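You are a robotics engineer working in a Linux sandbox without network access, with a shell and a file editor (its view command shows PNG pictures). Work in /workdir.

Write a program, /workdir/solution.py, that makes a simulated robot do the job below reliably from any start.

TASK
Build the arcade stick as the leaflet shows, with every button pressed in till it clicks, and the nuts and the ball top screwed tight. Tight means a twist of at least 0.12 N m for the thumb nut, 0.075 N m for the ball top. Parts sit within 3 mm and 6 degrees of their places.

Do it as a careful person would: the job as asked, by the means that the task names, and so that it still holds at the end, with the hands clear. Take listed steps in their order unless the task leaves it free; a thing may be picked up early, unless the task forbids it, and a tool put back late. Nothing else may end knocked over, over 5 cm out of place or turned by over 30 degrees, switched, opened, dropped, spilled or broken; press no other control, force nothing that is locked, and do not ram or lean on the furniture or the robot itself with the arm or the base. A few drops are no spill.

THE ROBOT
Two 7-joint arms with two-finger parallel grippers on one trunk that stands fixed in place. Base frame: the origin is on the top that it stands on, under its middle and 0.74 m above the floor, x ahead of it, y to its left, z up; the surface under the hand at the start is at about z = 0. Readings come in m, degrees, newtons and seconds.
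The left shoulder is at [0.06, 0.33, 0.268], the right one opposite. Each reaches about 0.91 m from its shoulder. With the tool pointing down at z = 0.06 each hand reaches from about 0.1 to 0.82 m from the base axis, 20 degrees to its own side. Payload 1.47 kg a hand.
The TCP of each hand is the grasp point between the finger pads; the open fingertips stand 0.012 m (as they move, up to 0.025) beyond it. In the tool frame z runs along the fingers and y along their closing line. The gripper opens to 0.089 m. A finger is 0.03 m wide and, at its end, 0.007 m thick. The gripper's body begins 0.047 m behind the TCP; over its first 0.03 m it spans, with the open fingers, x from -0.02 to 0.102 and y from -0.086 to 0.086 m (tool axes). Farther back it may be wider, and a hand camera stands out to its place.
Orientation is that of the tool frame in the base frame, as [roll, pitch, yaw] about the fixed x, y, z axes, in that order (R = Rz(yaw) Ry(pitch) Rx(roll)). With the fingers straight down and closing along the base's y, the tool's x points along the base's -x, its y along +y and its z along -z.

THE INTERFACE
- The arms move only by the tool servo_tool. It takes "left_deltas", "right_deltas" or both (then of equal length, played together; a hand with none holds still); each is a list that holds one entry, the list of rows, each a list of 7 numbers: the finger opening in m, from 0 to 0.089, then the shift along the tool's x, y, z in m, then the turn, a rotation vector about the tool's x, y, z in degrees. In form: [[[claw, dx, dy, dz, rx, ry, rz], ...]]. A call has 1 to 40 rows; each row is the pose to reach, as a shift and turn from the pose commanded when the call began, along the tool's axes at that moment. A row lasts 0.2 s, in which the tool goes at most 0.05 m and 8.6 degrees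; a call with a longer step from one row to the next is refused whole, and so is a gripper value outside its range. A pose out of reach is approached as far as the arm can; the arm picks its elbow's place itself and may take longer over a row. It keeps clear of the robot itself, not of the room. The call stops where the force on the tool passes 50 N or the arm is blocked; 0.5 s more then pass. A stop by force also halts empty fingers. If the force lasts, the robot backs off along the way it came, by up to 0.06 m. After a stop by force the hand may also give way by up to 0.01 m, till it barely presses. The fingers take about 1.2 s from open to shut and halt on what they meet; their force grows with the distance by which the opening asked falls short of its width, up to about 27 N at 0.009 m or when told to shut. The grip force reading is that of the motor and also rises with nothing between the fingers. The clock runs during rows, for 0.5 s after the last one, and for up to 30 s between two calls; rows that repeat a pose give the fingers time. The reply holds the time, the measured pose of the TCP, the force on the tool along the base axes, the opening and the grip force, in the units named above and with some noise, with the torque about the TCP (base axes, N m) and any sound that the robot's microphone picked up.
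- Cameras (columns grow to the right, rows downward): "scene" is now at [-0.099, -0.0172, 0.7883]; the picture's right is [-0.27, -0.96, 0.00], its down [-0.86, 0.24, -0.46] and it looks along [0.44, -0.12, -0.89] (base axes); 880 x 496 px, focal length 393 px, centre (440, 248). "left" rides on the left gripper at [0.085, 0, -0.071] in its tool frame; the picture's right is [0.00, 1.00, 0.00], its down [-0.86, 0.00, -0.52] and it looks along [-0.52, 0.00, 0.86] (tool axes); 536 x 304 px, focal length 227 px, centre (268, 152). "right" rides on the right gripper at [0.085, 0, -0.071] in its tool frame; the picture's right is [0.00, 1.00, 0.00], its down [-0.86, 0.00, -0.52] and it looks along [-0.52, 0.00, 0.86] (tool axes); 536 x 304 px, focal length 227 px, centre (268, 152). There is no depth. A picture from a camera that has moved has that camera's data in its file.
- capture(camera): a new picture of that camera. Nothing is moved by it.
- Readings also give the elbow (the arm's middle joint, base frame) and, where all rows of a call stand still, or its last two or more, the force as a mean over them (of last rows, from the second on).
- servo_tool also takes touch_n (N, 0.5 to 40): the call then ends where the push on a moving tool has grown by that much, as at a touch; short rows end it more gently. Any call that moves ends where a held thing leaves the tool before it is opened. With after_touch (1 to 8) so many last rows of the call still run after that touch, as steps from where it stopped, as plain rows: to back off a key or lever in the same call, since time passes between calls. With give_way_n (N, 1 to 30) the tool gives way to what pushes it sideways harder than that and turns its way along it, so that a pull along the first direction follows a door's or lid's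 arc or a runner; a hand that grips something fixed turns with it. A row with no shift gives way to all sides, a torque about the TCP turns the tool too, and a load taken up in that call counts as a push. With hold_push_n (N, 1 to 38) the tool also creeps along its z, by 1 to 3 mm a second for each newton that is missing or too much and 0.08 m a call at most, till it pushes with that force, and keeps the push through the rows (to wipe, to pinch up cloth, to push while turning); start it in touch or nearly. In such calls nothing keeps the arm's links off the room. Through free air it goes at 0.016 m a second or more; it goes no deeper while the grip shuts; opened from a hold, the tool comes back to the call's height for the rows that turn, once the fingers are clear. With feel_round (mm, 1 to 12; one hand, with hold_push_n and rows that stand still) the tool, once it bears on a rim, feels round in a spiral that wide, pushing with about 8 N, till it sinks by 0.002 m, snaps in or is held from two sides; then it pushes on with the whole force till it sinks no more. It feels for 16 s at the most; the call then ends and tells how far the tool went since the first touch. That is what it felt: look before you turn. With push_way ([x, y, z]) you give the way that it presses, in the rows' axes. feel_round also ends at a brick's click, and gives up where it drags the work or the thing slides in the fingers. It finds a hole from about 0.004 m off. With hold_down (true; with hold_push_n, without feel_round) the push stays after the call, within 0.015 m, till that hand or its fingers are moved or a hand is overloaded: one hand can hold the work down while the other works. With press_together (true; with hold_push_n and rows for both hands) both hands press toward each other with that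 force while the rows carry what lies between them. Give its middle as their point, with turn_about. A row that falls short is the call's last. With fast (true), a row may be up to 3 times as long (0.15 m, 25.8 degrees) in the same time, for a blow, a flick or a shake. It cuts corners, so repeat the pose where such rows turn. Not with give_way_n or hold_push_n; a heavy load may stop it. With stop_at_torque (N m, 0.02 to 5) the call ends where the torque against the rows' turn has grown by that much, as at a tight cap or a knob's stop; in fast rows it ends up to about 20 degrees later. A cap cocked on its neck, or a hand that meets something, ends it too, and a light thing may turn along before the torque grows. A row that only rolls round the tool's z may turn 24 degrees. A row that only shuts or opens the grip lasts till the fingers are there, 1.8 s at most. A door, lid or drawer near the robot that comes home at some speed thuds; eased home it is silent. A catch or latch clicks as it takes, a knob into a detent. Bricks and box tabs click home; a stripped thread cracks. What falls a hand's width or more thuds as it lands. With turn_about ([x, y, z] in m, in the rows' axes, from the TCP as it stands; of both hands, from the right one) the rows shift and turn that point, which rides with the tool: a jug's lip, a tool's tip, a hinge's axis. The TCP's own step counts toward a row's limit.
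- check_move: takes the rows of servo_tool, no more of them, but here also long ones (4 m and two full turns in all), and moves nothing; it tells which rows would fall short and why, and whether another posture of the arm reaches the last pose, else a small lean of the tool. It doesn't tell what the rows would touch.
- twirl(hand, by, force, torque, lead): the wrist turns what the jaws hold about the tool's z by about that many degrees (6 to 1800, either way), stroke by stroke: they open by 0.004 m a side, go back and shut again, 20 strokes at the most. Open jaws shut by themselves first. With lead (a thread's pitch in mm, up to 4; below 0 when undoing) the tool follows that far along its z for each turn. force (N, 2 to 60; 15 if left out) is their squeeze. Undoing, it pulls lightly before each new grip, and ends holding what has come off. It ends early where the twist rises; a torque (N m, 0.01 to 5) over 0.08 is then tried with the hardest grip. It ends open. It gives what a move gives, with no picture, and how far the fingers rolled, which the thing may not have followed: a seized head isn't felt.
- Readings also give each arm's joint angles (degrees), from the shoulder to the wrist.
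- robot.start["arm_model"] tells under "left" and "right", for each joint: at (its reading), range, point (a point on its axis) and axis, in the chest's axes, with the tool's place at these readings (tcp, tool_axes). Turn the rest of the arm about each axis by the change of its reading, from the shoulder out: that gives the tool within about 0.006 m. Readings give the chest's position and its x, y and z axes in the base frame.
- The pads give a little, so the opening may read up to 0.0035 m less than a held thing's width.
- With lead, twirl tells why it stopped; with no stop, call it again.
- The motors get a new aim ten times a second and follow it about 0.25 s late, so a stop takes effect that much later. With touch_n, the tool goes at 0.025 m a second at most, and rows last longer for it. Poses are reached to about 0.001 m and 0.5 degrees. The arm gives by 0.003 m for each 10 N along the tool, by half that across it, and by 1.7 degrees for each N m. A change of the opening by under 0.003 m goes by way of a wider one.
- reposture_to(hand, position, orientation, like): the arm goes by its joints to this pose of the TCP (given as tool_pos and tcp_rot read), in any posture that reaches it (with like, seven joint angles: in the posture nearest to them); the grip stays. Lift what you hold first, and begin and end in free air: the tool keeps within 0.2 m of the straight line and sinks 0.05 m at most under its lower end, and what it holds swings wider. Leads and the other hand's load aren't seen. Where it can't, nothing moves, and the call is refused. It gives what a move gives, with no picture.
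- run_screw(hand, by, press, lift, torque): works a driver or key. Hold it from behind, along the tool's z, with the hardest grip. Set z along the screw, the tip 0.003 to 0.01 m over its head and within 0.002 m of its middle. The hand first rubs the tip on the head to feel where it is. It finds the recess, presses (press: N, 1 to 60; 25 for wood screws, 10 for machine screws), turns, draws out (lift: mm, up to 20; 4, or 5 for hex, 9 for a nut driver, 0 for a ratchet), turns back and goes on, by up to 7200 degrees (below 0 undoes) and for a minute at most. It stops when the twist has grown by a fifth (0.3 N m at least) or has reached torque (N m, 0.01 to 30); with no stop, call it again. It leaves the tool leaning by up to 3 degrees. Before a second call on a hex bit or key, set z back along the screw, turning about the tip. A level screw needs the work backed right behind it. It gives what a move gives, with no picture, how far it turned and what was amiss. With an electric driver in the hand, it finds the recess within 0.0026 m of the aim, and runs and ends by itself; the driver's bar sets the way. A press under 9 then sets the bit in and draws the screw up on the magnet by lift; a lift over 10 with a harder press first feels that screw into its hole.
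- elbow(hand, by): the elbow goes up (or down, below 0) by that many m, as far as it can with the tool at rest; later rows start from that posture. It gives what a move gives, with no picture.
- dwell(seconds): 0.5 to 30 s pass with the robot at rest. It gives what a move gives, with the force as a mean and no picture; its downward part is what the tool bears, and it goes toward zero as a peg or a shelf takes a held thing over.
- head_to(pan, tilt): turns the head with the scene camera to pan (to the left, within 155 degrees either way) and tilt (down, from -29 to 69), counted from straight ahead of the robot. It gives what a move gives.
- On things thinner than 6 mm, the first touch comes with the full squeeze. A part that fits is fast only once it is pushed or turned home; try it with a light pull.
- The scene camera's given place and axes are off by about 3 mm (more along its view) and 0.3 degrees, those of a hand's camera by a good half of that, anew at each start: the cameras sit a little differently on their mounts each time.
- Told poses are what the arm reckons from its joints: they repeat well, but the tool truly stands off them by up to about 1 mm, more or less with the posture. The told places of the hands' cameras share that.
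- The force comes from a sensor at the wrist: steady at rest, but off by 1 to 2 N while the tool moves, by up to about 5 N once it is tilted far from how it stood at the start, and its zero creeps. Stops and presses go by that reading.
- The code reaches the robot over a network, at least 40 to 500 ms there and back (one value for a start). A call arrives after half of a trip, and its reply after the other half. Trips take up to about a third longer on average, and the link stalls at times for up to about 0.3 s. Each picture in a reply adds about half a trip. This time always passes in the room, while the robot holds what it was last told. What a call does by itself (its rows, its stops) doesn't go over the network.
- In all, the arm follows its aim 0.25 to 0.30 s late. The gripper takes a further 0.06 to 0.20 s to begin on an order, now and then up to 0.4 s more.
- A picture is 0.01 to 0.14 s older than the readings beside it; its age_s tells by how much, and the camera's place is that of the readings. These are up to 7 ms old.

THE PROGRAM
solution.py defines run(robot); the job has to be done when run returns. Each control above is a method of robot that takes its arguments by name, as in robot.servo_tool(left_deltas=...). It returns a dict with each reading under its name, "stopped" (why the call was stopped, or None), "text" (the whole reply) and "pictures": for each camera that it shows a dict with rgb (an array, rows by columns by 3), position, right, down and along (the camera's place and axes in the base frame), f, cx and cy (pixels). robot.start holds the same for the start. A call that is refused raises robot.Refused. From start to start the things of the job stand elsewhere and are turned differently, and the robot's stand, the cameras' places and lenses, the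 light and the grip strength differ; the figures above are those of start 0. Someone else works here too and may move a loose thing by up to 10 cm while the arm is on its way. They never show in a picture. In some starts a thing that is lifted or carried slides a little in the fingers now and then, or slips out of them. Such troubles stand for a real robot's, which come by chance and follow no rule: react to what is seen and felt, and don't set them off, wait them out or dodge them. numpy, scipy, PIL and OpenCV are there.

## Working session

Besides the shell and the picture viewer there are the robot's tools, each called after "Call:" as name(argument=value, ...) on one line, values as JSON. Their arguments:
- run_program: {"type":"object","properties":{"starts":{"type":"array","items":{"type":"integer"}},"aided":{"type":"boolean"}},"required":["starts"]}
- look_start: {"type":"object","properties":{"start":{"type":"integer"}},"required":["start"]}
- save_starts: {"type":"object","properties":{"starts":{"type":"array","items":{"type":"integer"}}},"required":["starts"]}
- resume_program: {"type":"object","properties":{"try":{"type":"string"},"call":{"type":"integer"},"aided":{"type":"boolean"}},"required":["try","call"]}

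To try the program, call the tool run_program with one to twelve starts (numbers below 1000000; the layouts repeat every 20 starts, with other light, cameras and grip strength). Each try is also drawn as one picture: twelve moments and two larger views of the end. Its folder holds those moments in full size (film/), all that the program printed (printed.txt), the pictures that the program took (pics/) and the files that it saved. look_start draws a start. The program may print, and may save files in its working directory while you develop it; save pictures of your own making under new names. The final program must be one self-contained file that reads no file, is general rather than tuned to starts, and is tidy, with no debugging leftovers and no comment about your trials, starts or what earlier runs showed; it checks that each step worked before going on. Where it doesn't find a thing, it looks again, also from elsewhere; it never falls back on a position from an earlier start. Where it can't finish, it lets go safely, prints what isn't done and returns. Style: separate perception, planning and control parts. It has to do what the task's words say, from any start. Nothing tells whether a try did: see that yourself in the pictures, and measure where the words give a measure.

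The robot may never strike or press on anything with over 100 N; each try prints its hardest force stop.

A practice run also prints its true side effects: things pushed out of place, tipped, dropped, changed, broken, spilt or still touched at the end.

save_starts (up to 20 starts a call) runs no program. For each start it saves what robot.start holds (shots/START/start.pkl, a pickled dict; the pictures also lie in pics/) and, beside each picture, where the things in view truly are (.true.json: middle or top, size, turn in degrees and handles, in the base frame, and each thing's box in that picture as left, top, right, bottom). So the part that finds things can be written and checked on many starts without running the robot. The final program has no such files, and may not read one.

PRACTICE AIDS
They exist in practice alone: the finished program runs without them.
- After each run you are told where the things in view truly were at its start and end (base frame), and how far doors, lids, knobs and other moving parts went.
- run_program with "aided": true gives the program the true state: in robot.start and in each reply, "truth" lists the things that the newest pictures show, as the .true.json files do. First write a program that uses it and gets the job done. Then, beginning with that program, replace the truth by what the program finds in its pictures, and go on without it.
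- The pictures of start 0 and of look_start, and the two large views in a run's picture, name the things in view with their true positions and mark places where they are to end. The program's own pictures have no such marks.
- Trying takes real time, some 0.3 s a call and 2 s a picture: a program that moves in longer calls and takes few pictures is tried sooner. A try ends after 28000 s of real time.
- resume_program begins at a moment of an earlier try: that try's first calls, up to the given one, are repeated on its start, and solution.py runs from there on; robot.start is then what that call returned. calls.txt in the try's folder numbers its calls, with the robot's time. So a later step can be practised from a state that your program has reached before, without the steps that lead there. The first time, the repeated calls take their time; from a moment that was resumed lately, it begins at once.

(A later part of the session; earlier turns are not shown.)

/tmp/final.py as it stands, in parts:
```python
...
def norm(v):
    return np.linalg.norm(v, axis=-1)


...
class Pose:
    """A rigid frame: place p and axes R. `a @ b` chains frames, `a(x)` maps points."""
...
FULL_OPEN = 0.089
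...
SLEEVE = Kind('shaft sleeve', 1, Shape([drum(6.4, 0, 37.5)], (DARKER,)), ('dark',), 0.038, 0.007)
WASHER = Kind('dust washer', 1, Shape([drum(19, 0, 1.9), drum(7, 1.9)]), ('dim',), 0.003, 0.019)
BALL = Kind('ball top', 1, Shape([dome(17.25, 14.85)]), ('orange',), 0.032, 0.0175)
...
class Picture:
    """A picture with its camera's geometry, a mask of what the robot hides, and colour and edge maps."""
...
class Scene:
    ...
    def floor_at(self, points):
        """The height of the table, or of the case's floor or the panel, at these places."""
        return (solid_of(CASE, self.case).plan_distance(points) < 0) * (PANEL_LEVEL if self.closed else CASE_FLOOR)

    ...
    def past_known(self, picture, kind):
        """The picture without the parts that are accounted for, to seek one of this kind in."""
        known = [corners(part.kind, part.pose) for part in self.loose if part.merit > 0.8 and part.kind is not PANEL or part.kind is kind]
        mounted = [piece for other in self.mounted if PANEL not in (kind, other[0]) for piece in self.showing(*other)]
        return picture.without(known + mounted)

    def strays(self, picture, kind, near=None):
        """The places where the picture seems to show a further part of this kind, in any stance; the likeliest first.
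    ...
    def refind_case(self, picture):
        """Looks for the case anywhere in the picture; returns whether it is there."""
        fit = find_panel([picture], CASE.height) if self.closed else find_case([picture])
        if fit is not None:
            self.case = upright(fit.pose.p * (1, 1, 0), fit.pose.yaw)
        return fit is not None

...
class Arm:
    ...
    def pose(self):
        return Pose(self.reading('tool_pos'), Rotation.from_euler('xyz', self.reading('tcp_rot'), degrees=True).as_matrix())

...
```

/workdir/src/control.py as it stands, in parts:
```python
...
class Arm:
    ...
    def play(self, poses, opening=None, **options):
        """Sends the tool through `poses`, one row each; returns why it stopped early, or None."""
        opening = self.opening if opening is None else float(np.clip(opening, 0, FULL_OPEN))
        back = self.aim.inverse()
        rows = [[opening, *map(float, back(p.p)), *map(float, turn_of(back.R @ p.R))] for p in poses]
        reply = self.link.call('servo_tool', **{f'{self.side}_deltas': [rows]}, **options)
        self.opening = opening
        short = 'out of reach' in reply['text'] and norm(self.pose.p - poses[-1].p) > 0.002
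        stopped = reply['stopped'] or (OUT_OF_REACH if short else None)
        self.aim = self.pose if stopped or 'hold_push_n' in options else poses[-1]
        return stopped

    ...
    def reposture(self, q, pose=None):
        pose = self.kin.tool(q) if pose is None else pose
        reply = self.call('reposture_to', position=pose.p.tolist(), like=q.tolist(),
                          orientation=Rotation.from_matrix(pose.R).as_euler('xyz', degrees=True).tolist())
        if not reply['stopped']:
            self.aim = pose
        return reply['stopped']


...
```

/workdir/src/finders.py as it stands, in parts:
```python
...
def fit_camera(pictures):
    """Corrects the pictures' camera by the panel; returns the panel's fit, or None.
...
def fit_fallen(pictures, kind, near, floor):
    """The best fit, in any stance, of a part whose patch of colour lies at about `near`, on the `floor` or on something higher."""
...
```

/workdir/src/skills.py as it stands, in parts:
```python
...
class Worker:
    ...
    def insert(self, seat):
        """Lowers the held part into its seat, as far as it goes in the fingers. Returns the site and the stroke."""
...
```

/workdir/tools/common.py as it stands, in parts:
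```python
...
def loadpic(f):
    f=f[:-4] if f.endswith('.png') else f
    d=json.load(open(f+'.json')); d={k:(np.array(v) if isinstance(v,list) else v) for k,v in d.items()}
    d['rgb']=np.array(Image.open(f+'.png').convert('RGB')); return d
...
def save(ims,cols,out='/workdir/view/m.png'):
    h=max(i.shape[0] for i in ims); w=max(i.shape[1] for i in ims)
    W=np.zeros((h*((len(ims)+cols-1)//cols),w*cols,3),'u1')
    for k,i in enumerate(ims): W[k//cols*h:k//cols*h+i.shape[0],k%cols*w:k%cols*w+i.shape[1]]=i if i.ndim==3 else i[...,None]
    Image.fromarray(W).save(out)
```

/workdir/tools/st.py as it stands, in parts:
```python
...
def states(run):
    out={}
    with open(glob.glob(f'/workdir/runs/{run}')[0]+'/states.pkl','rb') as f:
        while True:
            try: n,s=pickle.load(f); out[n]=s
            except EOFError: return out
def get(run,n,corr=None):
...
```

View /workdir/view/end056.png

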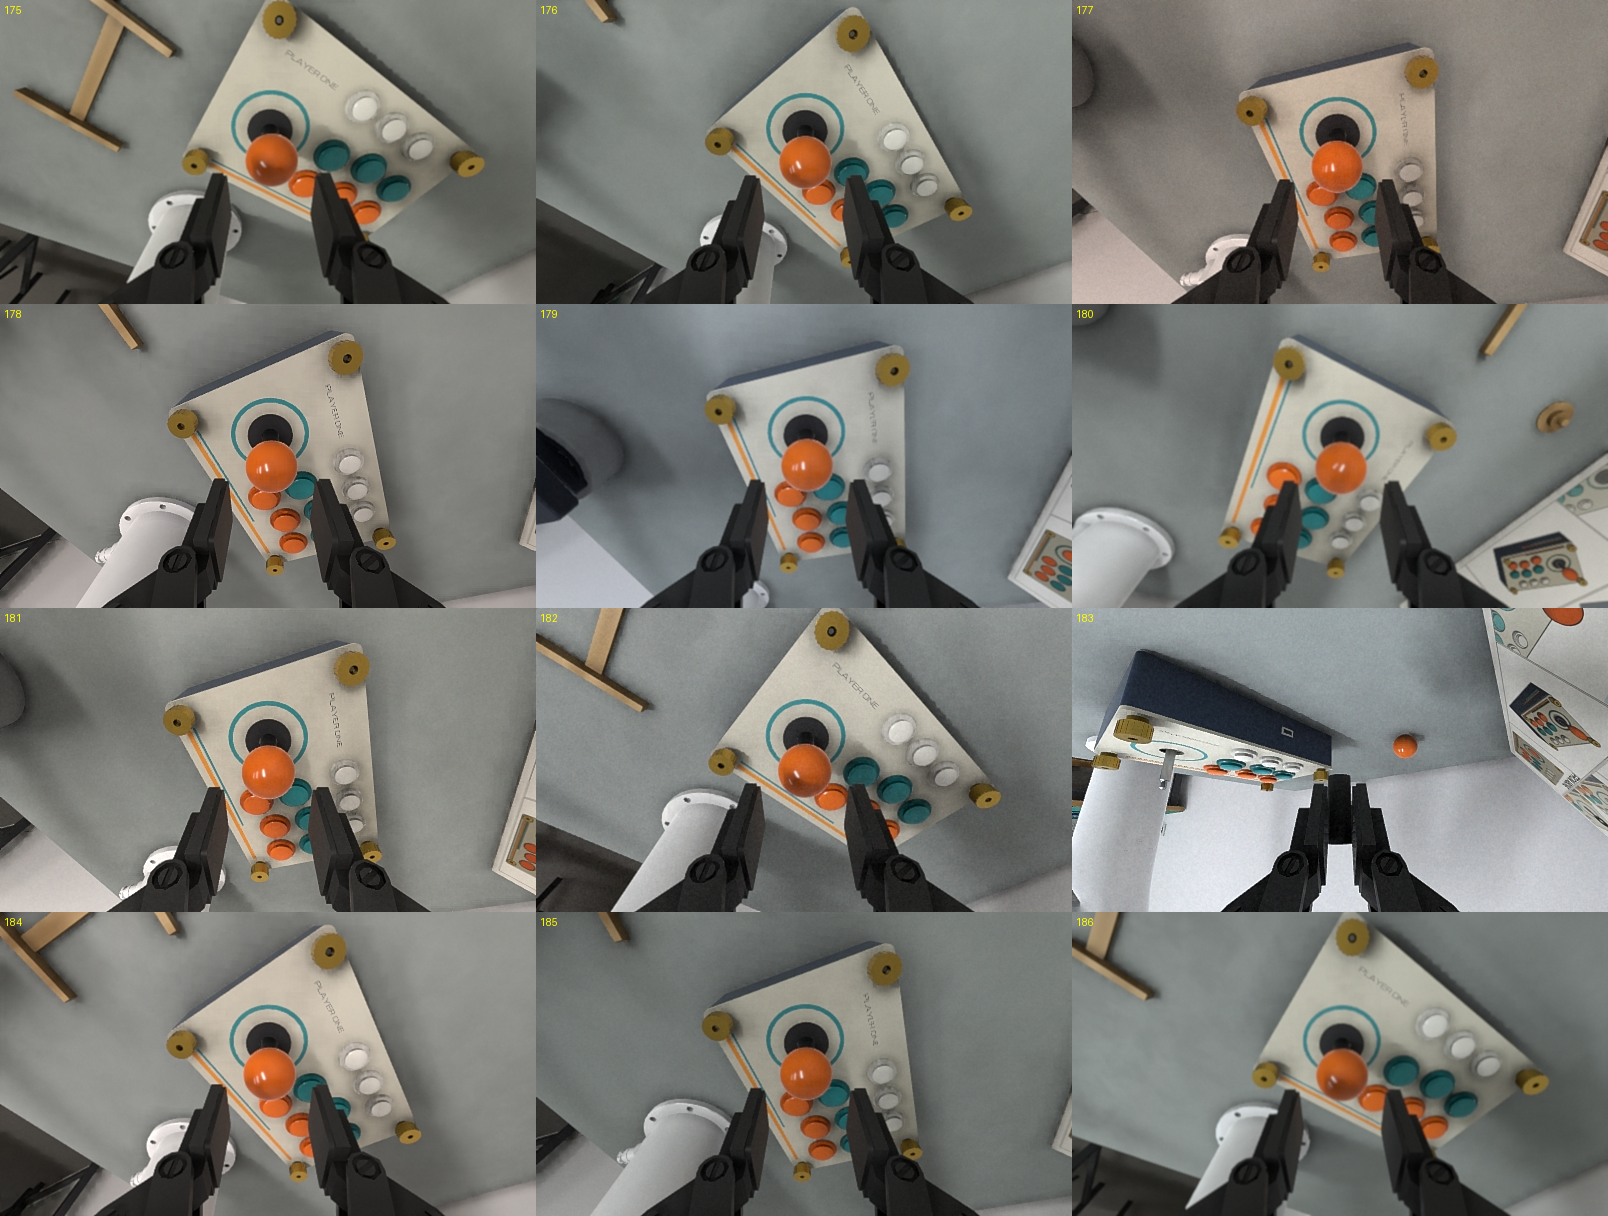

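View /workdir/runs/056_start183/film.png

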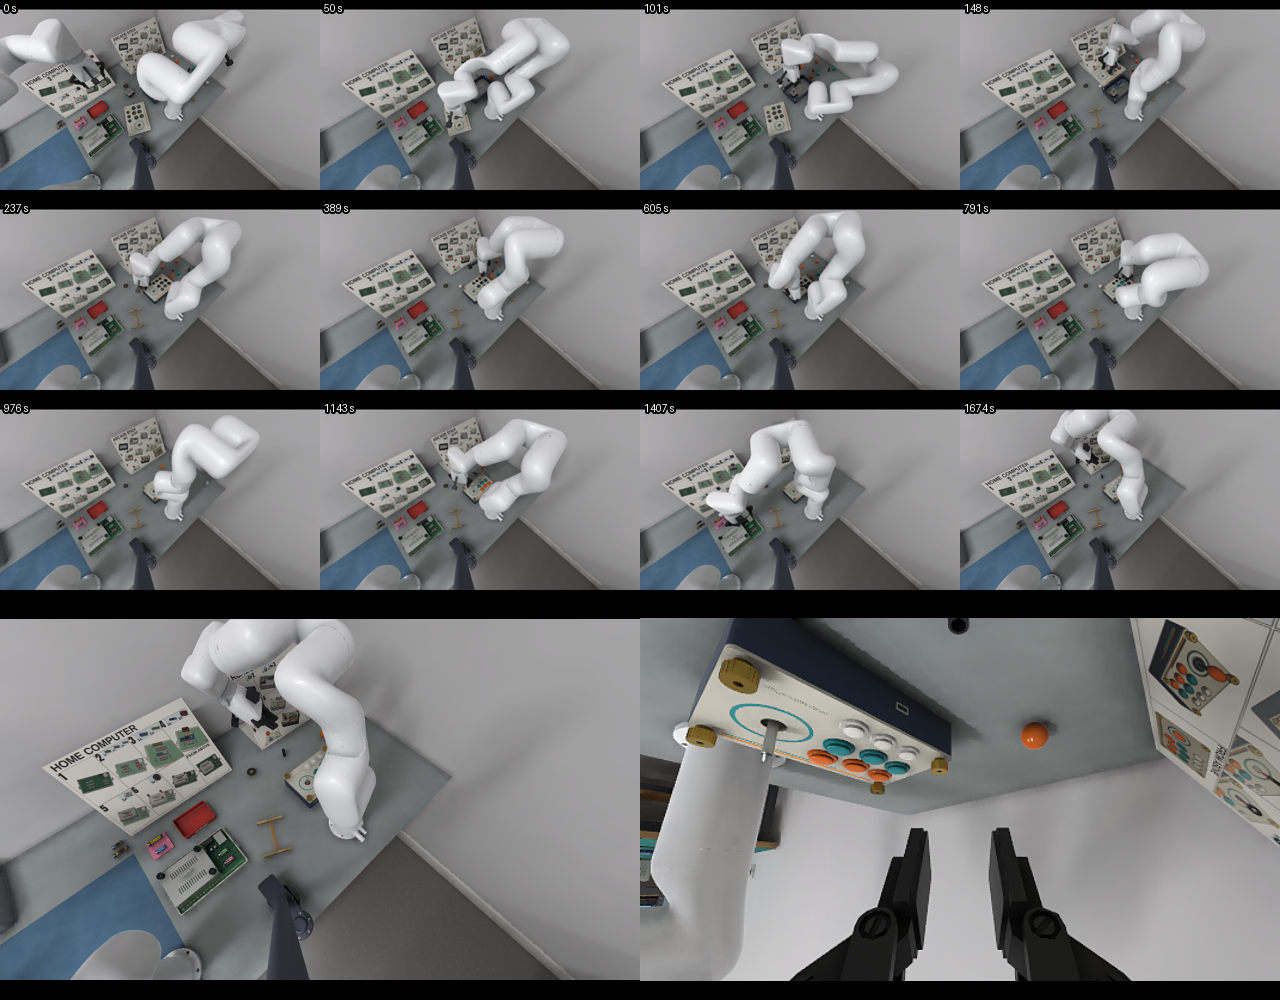

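```bash
cd /workdir && python3 - <<'EOF'
import glob,os,json
from PIL import Image,ImageDraw
key=lambda f:int(os.path.basename(f).split('_')[0])
r='/workdir/runs/056_start183'
fs=sorted(glob.glob(r+'/pics/*_right.png'),key=key)
caps=[l.split() for l in open(r+'/calls.txt') if 'capture' in l]
fs=fs[len(fs)-len(caps):]
ks=[65,66,67,68,71,72,86,93,101,113,129,134,157,160,161,162]
W,H=402,228
sheet=Image.new('RGB',(W*4,H*4))
for n,k in enumerate(ks):
    im=Image.open(fs[k]).convert('RGB').resize((W,H)); ImageDraw.Draw(im).text((4,4),f'{caps[k][0]} {caps[k][1]}s',fill='yellow'); sheet.paste(im,(W*(n%4),H*(n//4)))
sheet.save('/workdir/view/s183.png')
EOF
sed -n '553,592p;657,668p;690,699p;734,743p;791,802p;814,823p;910,928p' runs/056_start183/calls.txt | sed 's/ s / /; s/servo_tool/sv/; s/reposture_to/rp/' | tr '\n' ';'; echo; grep -n "def identify" -A28 src/scene.py; grep -n "def is_decoy" -A8 src/scene.py; grep -n "def strays" -A22 src/scene.py; grep -n "def confirm" -A30 src/scene.py
```

```text
553 1043.7 sv;554 1045.0 dwell;555 1045.2 capture;556 1047.3 sv;557 1049.9 sv;558 1051.5 sv;559 1053.0 sv;560 1057.1 rp;561 1058.5 sv;562 1060.9 rp;563 1062.2 dwell;564 1062.4 capture;565 1066.0 rp;566 1068.0 sv;567 1069.2 dwell;568 1069.5 capture;569 1073.8 rp;570 1075.1 dwell;571 1075.3 capture;572 1079.1 rp;573 1080.4 dwell;574 1080.6 capture;575 1085.7 rp;576 1086.9 dwell;577 1087.2 capture;578 1090.3 sv;579 1093.0 rp;580 1094.3 dwell;581 1094.5 capture;582 1096.7 sv;583 1099.1 sv;584 1100.5 sv;585 1101.9 sv;586 1103.5 sv;587 1105.7 rp;588 1107.3 sv;589 1108.6 dwell;590 1108.9 capture;591 1113.2 rp;592 1114.5 dwell;657 1225.8 rp;658 1227.0 dwell;659 1227.3 capture;660 1229.4 sv;661 1231.5 sv;662 1233.1 sv;663 1234.5 sv;664 1236.1 sv;665 1239.7 rp;666 1241.5 sv;667 1242.8 dwell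;668 1243.0 capture;690 1282.8 rp;691 1284.1 dwell;692 1284.3 capture;693 1286.5 sv;694 1287.8 sv;695 1289.4 sv;696 1292.2 rp;697 1294.1 sv;698 1295.4 dwell;699 1295.6 capture;734 1353.5 rp;735 1354.8 dwell;736 1355.1 capture;737 1357.2 sv;738 1358.6 sv;739 1360.2 sv;740 1362.7 rp;741 1364.7 sv;742 1365.9 dwell;743 1366.2 capture;791 1445.9 rp;792 1447.1 dwell;793 1447.3 capture;794 1449.5 sv;795 1451.9 sv;796 1453.4 sv;797 1454.8 sv;798 1456.5 sv;799 1459.4 rp;800 1461.4 sv;801 1462.6 dwell;802 1462.9 capture;814 1485.5 rp;815 1486.8 dwell;816 1487.0 capture;817 1489.1 sv;818 1490.5 sv;819 1491.8 sv;820 1494.9 rp;821 1497.0 sv;822 1498.3 dwell;823 1498.6 capture;910 1645.9 rp;911 1647.1 dwell;912 1647.4 capture;913 1649.5 sv;914 1651.8 sv;915 1653.4 sv;916 1655.2 sv;917 1664.4 rp;918 1665.7 dwell;919 1665.9 capture;920 1668.2 sv;921 1669.7 sv;922 1671.1 sv;923 1672.7 sv;924 1674.1 sv;
238:    def identify(self, pictures, kind, place):
239-        """Takes in close pictures of a stray patch; returns whether it is a part of this kind."""
240-        pictures, floor = [self.past_known(picture, kind) for picture in pictures], float(self.floor_at(place))
241-        fit = fit_fallen(pictures, kind, place, floor) if pictures else Fit(Pose(), 0.0, 0.0)
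242-        log('   identify', kind.name, fit.pose.p / MM, 'axis', fit.pose.R[:, 2], round(fit.pose.tilt, 1), round(fit.quality, 2), round(fit.seen, 2))  # DEV
243-        vivid = kind in VIVID and all(colour_share(picture, ALL_ROUND[kind], fit.pose, kind.colours) > 0.6 for picture in pictures)
244-        if fit.quality < (0.33 if vivid else 0.46) or fit.seen < 0.4:
245-            self.decoys.append((kind, place))
246-            return False
247-        pose = fit.pose
248-        if pose.tilt < (3 if kind is PANEL else 12):
249-            pose = upright(pose.p, pose.yaw)
250-            pose = pose.raised(floor - pose.p[2]) if pose.p[2] < floor + 0.003 else pose
251-        self.loose = [part for part in self.loose if part.merit > 0.8 or norm(part.pose.p[:2] - place[:2]) > 0.025]
252-        self.loose.append(Part(kind, pose, 2.0, 0.001, fallen=True))
253-        return True
254-
255-    @staticmethod
256-    def _worth(part):
257-        return part.merit - 0.3 * np.log2(part.grain)
258-
259-    def _update_panel(self, picture):
260-        for part in self.candidates(PANEL):
261-            fit = refine([picture], PANEL.shape, part.pose, SLIDE_AND_TURN, (4, 2.5, 1.5))
262-            if fit.seen > 0.45 and fit.quality < 0.3:
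263-                self.loose.remove(part)
264-            elif fit.seen > 0.45:
265-                part.pose = fit.pose
266-        if not self.closed and not self.candidates(PANEL):
235:    def is_decoy(self, kind, place):
236-        return any(other is kind and norm(decoy[:2] - place[:2]) < 0.012 for other, decoy in self.decoys)
237-
238-    def identify(self, pictures, kind, place):
239-        """Takes in close pictures of a stray patch; returns whether it is a part of this kind."""
240-        pictures, floor = [self.past_known(picture, kind) for picture in pictures], float(self.floor_at(place))
241-        fit = fit_fallen(pictures, kind, place, floor) if pictures else Fit(Pose(), 0.0, 0.0)
242-        log('   identify', kind.name, fit.pose.p / MM, 'axis', fit.pose.R[:, 2], round(fit.pose.tilt, 1), round(fit.quality, 2), round(fit.seen, 2))  # DEV
243-        vivid = kind in VIVID and all(colour_share(picture, ALL_ROUND[kind], fit.pose, kind.colours) > 0.6 for picture in pictures)
210:    def strays(self, picture, kind, near=None):
211-        """The places where the picture seems to show a further part of this kind, in any stance; the likeliest first.
212-
213-        A part that was lost `near` some place has most likely stayed close to it.
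214-        """
215-        def prior(points):
216-            return 1.0 if near is None else 1 / (1 + (norm((points - near)[..., :2]) / 0.15) ** 2)
217-
218-        picture = self.past_known(picture, kind)
219-        fits = [fit for _, fit in find_parts(picture, [kind] * (kind is not PANEL), lambda points: self.likely(points) * prior(points))]
220-        middle = 0.025 if kind in (PANEL, LEVER) else min(kind.height / 2, 0.015)
221-        inner = float(self.floor_at(self.case.p))
222-        for floor, level in [(0.0, middle), (inner, inner + middle)] + [(inner, STUD_TOP)] * (kind is PANEL):
223-            view = picture.without([self.case_top] if self.closed and not floor else [])
224-            colour, cells = colour_from_above([view], level, kind.colours), table_grid(level)
225-            colour *= (self.floor_at(cells) == floor) * (self.room.distance(cells) > 0.005) * (ARM_FOOT.plan_distance(cells) > 0)
226-            answer = cv2.filter2D(colour, -1, colour_filter(kind))
227-            places = peaks(answer * (answer > 0.08) * prior(cells), 0, 0.03, 3 if kind.symmetry else 5)
228-            fits += [fit_fallen([view], kind, place + level * UP, floor) for place in places]
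229-        fits = [fit for fit in fits if fit.quality > (0.55 if kind is WASHER else 0.35) and self.room.distance(fit.pose(patch_of(kind))) > 0
230-                and colour_share(picture, ALL_ROUND[kind], fit.pose, kind.colours) > least_colour(kind)]
231-        fits.sort(key=lambda fit: -fit.quality * fit.seen ** 0.5 * prior(fit.pose.p))
232-        log('   strays', kind.name, [(*(f.pose.p / MM).round().astype(int).tolist(), round(f.pose.tilt), round(float(f.quality), 2), round(f.seen, 2)) for f in fits[:4]])  # DEV
167:    def confirm(self, picture, part):
168-        """Takes in a close picture of a part; returns the part as it shows there, or None if it has gone."""
169-        kind = part.kind
170-        self.update(picture)
171-        if part.fallen:
172-            return self._confirm_fallen(picture, part)
173-        there = [other for other in self.loose if overlap(other.kind, other.pose, kind, part.pose)]
174-        same = [other for other in there if other.kind is kind and norm(other.pose.p - part.pose.p) < 0.012]
175-        if there and not same:
176-            return None
177-        fit = refine([picture], kind.shape, (same or [part])[0].pose, SLIDE_AND_TURN if kind.symmetry else SLIDE, (5, 2.5, 1.5, 1.5))
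178-        self.loose = [other for other in self.loose if other not in same]
179-        if merit(kind, fit) < (0.5 if same else 0.8):
180-            return None
181-        self.loose.append(Part(kind, fit.pose, merit(kind, fit), picture.pixel_size(fit.pose.p)))
182-        return self.loose[-1]
183-
184-    def _confirm_fallen(self, picture, part):
185-        self.loose.remove(part)
186-        fit = refine([picture], ALL_ROUND[part.kind], part.pose, SLIDE_AND_TURN if part.turn_shows else SLIDE, (4, 2.5, 1.5, 1.5))
187-        log('   fallen seen', (fit.pose.p - part.pose.p) / MM, round(fit.quality, 2), round(fit.seen, 2))  # DEV
188-        if fit.quality < 0.35:
189-            return None
190-        part.pose = fit.pose
191-        self.loose.append(part)
192-        return part
193-
194-    def doubt(self):
195-        """Lets the next pictures overrule what is held about the standing parts, in case one was taken for another kind."""
196-        for part in self.loose:
197-            if part.kind is not PANEL and part.kind not in self.upset and not part.fallen:
```

View /workdir/view/s183.png

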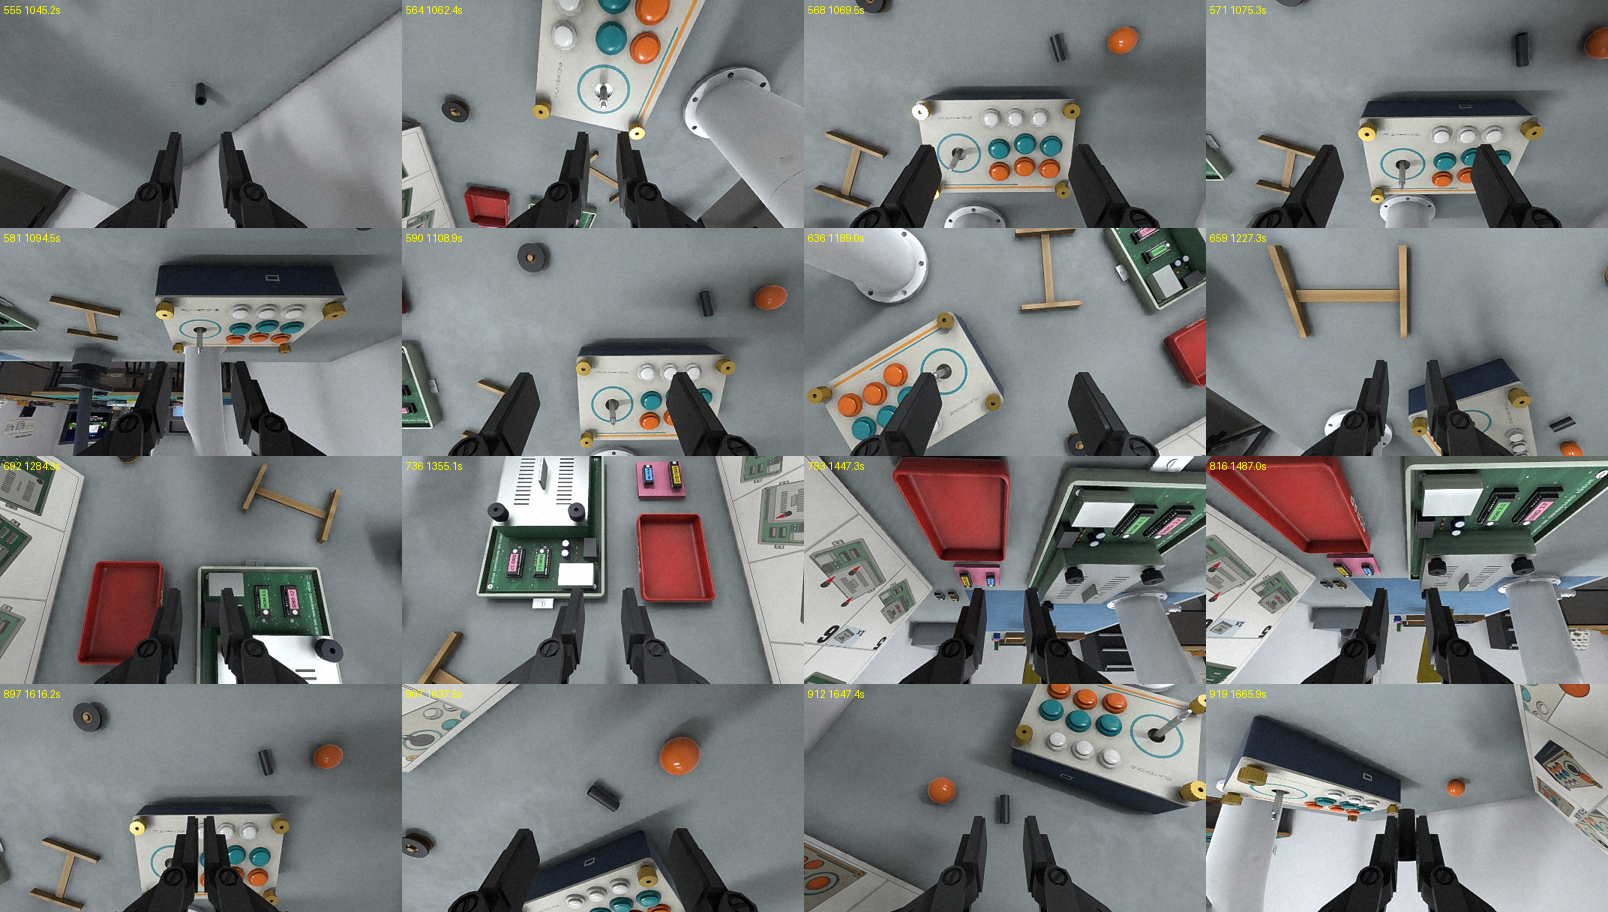

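```bash
cd /workdir; grep -h "identify shaft sleeve" runs/0[3-5]*/log.txt | sed -E 's/.*sleeve (\[[^]]*\]) axis \[[^]]*\] /\1 /' | awk '{print $(NF-1), $0}' | sort -n | cut -d' ' -f2- | tr -s ' ' | tr '\n' ';'; echo; cat > /tmp/w/b.py <<'EOF'
import sys; sys.path.insert(0,'/workdir/tools')
from st import *
key=lambda f:int(os.path.basename(f).split('_')[0])
r='/workdir/runs/056_start183'
fs=sorted(glob.glob(r+'/pics/*_right.png'),key=key)
caps=[l.split() for l in open(r+'/calls.txt') if 'capture' in l]
fs=fs[len(fs)-len(caps):]
ref=get('052_start163',max(states('052_start163')))
def pic(k,corr,width=FULL_OPEN):
    p=Picture(loadpic(fs[k]),corr,np.array([[0.06,-0.33,z,0.055] for z in (0.03,0.08,0.13,0.18)]),[])
    cam=Pose(p.eye,p.R) if hasattr(p,'R') else None
    return p
fit=None
for k in range(6,11):
    ps=[pic(j,np.zeros(7)) for j in (k,k+1,k+2)]
    if max(norm(ps[0].eye[2]-p.eye[2]) for p in ps)<0.003 and ps[0].eye[2]<0.23:
        fit=fit_camera(ps); corr=ps[0].correction; print('calib',k,fit and fit.quality,corr); break
sc=ref.scene; sc.mounted=[m for m in sc.mounted if m[0] not in (SLEEVE,WASHER,BALL)]; sc.loose=[]
sc.refind_case(pic(67,corr)); print(sc.case.p,sc.case.yaw)
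for first,ks in ((67,(68,69,70)),(86,(90,91,92)),(94,(98,99,100)),(109,(110,111,112)),(125,(126,127,128)),(130,(131,132,133)),(157,(158,159,160))):
    ps=[pic(k,corr) for k in ks]
    places=list(itertools.islice(sc.strays(pic(first,corr),SLEEVE),5))
    mid=np.mean([p.eye for p in ps],0)
    place=min(places,key=lambda q:np.ptp([norm((p.eye-q)) for p in ps])) if places else None
    if place is None: print(first,'no strays'); continue
    f=fit_fallen([sc.past_known(p,SLEEVE) for p in ps],SLEEVE,place,float(sc.floor_at(place)))
    print('RESULT',first,np.round(place,3),'quality',round(float(f.quality),2),'seen',round(f.seen,2),'tilt',round(f.pose.tilt),flush=True)
EOF
timeout 150 python3 /tmp/w/b.py 2>&1 | cut -c1-200
```

```text
[ 517.47 -171.83 7.39] 91.5 0.26 0.22;[ 263.69 -320.12 50.15] 1.6 0.3 0.53;[ 140.84 -557.89 2.91] 47.8 0.33 1.0;[ 281.82 -504.56 10.47] 92.4 0.35 0.98;[ 350.66 -351.67 6.62] 91.4 0.36 1.0;[201.82 156.71 2.69] 45.7 0.37 1.0;[ 537.09 -313.08 4.77] 93.3 0.4 1.0;[249.43 7.41 3.94] 89.6 0.41 1.0;[ 479.02 -290.49 6.99] 86.7 0.43 1.0;[297.6 14.89 8.64] 91.1 0.44 1.0;[ 350.63 -446.1 6.03] 91.1 0.51 0.72;[ 438.97 -510.08 -0.87] 1.0 0.61 1.0;[ 356.04 -336.53 7.38] 89.9 0.71 1.0;[ 427.4 -375.52 -0.09] 0.2 0.8 0.95;[ 454.69 -359.31 -0.18] 0.6 0.84 1.0;[ 507.64 -238.14 -0.1 ] 0.1 0.86 1.0;[ 261.87 -123.43 -0.69] 0.4 0.87 1.0;[ 391.13 -466.25 6.31] 90.2 0.9 1.0;[ 155.25 -318.34 7.35] 90.1 0.92 1.0;[ 232.7 -700.23 0.24] 0.3 0.93 1.0;[ 420.88 -222.52 6.96] 90.0 0.93 1.0;[ 447.64 -292.26 6.94] 90.1 0.93 1.0;[322.26 90.36 1.18] 0.6 0.93 1.0;[ 155.47 -318.33 7.7 ] 89.8 0.94 0.82;[ 415.82 -298.2 6.75] 90.3 0.95 1.0;[ 417.52 -364.59 0.13] 0.2 0.97 1.0;
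Traceback (most recent call last):
  File "/tmp/w/b.py", line 16, in <module>
    if max(norm(ps[0].eye[2]-p.eye[2]) for p in ps)<0.003 and ps[0].eye[2]<0.23:
       ~~~^^^^^^^^^^^^^^^^^^^^^^^^^^^^^^^^^^^^^^^^^
  File "/tmp/w/b.py", line 16, in <genexpr>
    if max(norm(ps[0].eye[2]-p.eye[2]) for p in ps)<0.003 and ps[0].eye[2]<0.23:
           ~~~~^^^^^^^^^^^^^^^^^^^^^^^
  File "/workdir/src/geometry.py", line 43, in norm
    return np.linalg.norm(v, axis=-1)
           ~~~~~~~~~~~~~~^^^^^^^^^^^^
numpy.exceptions.AxisError: axis -1 is out of bounds for array of dimension 0
```

```bash
cd /workdir && cmp solution.py backup/solution_056.py && echo same && python3 -m py_compile solution.py && echo compiles && wc -l solution.py
```

```text
same
compiles
2558 solution.py
```

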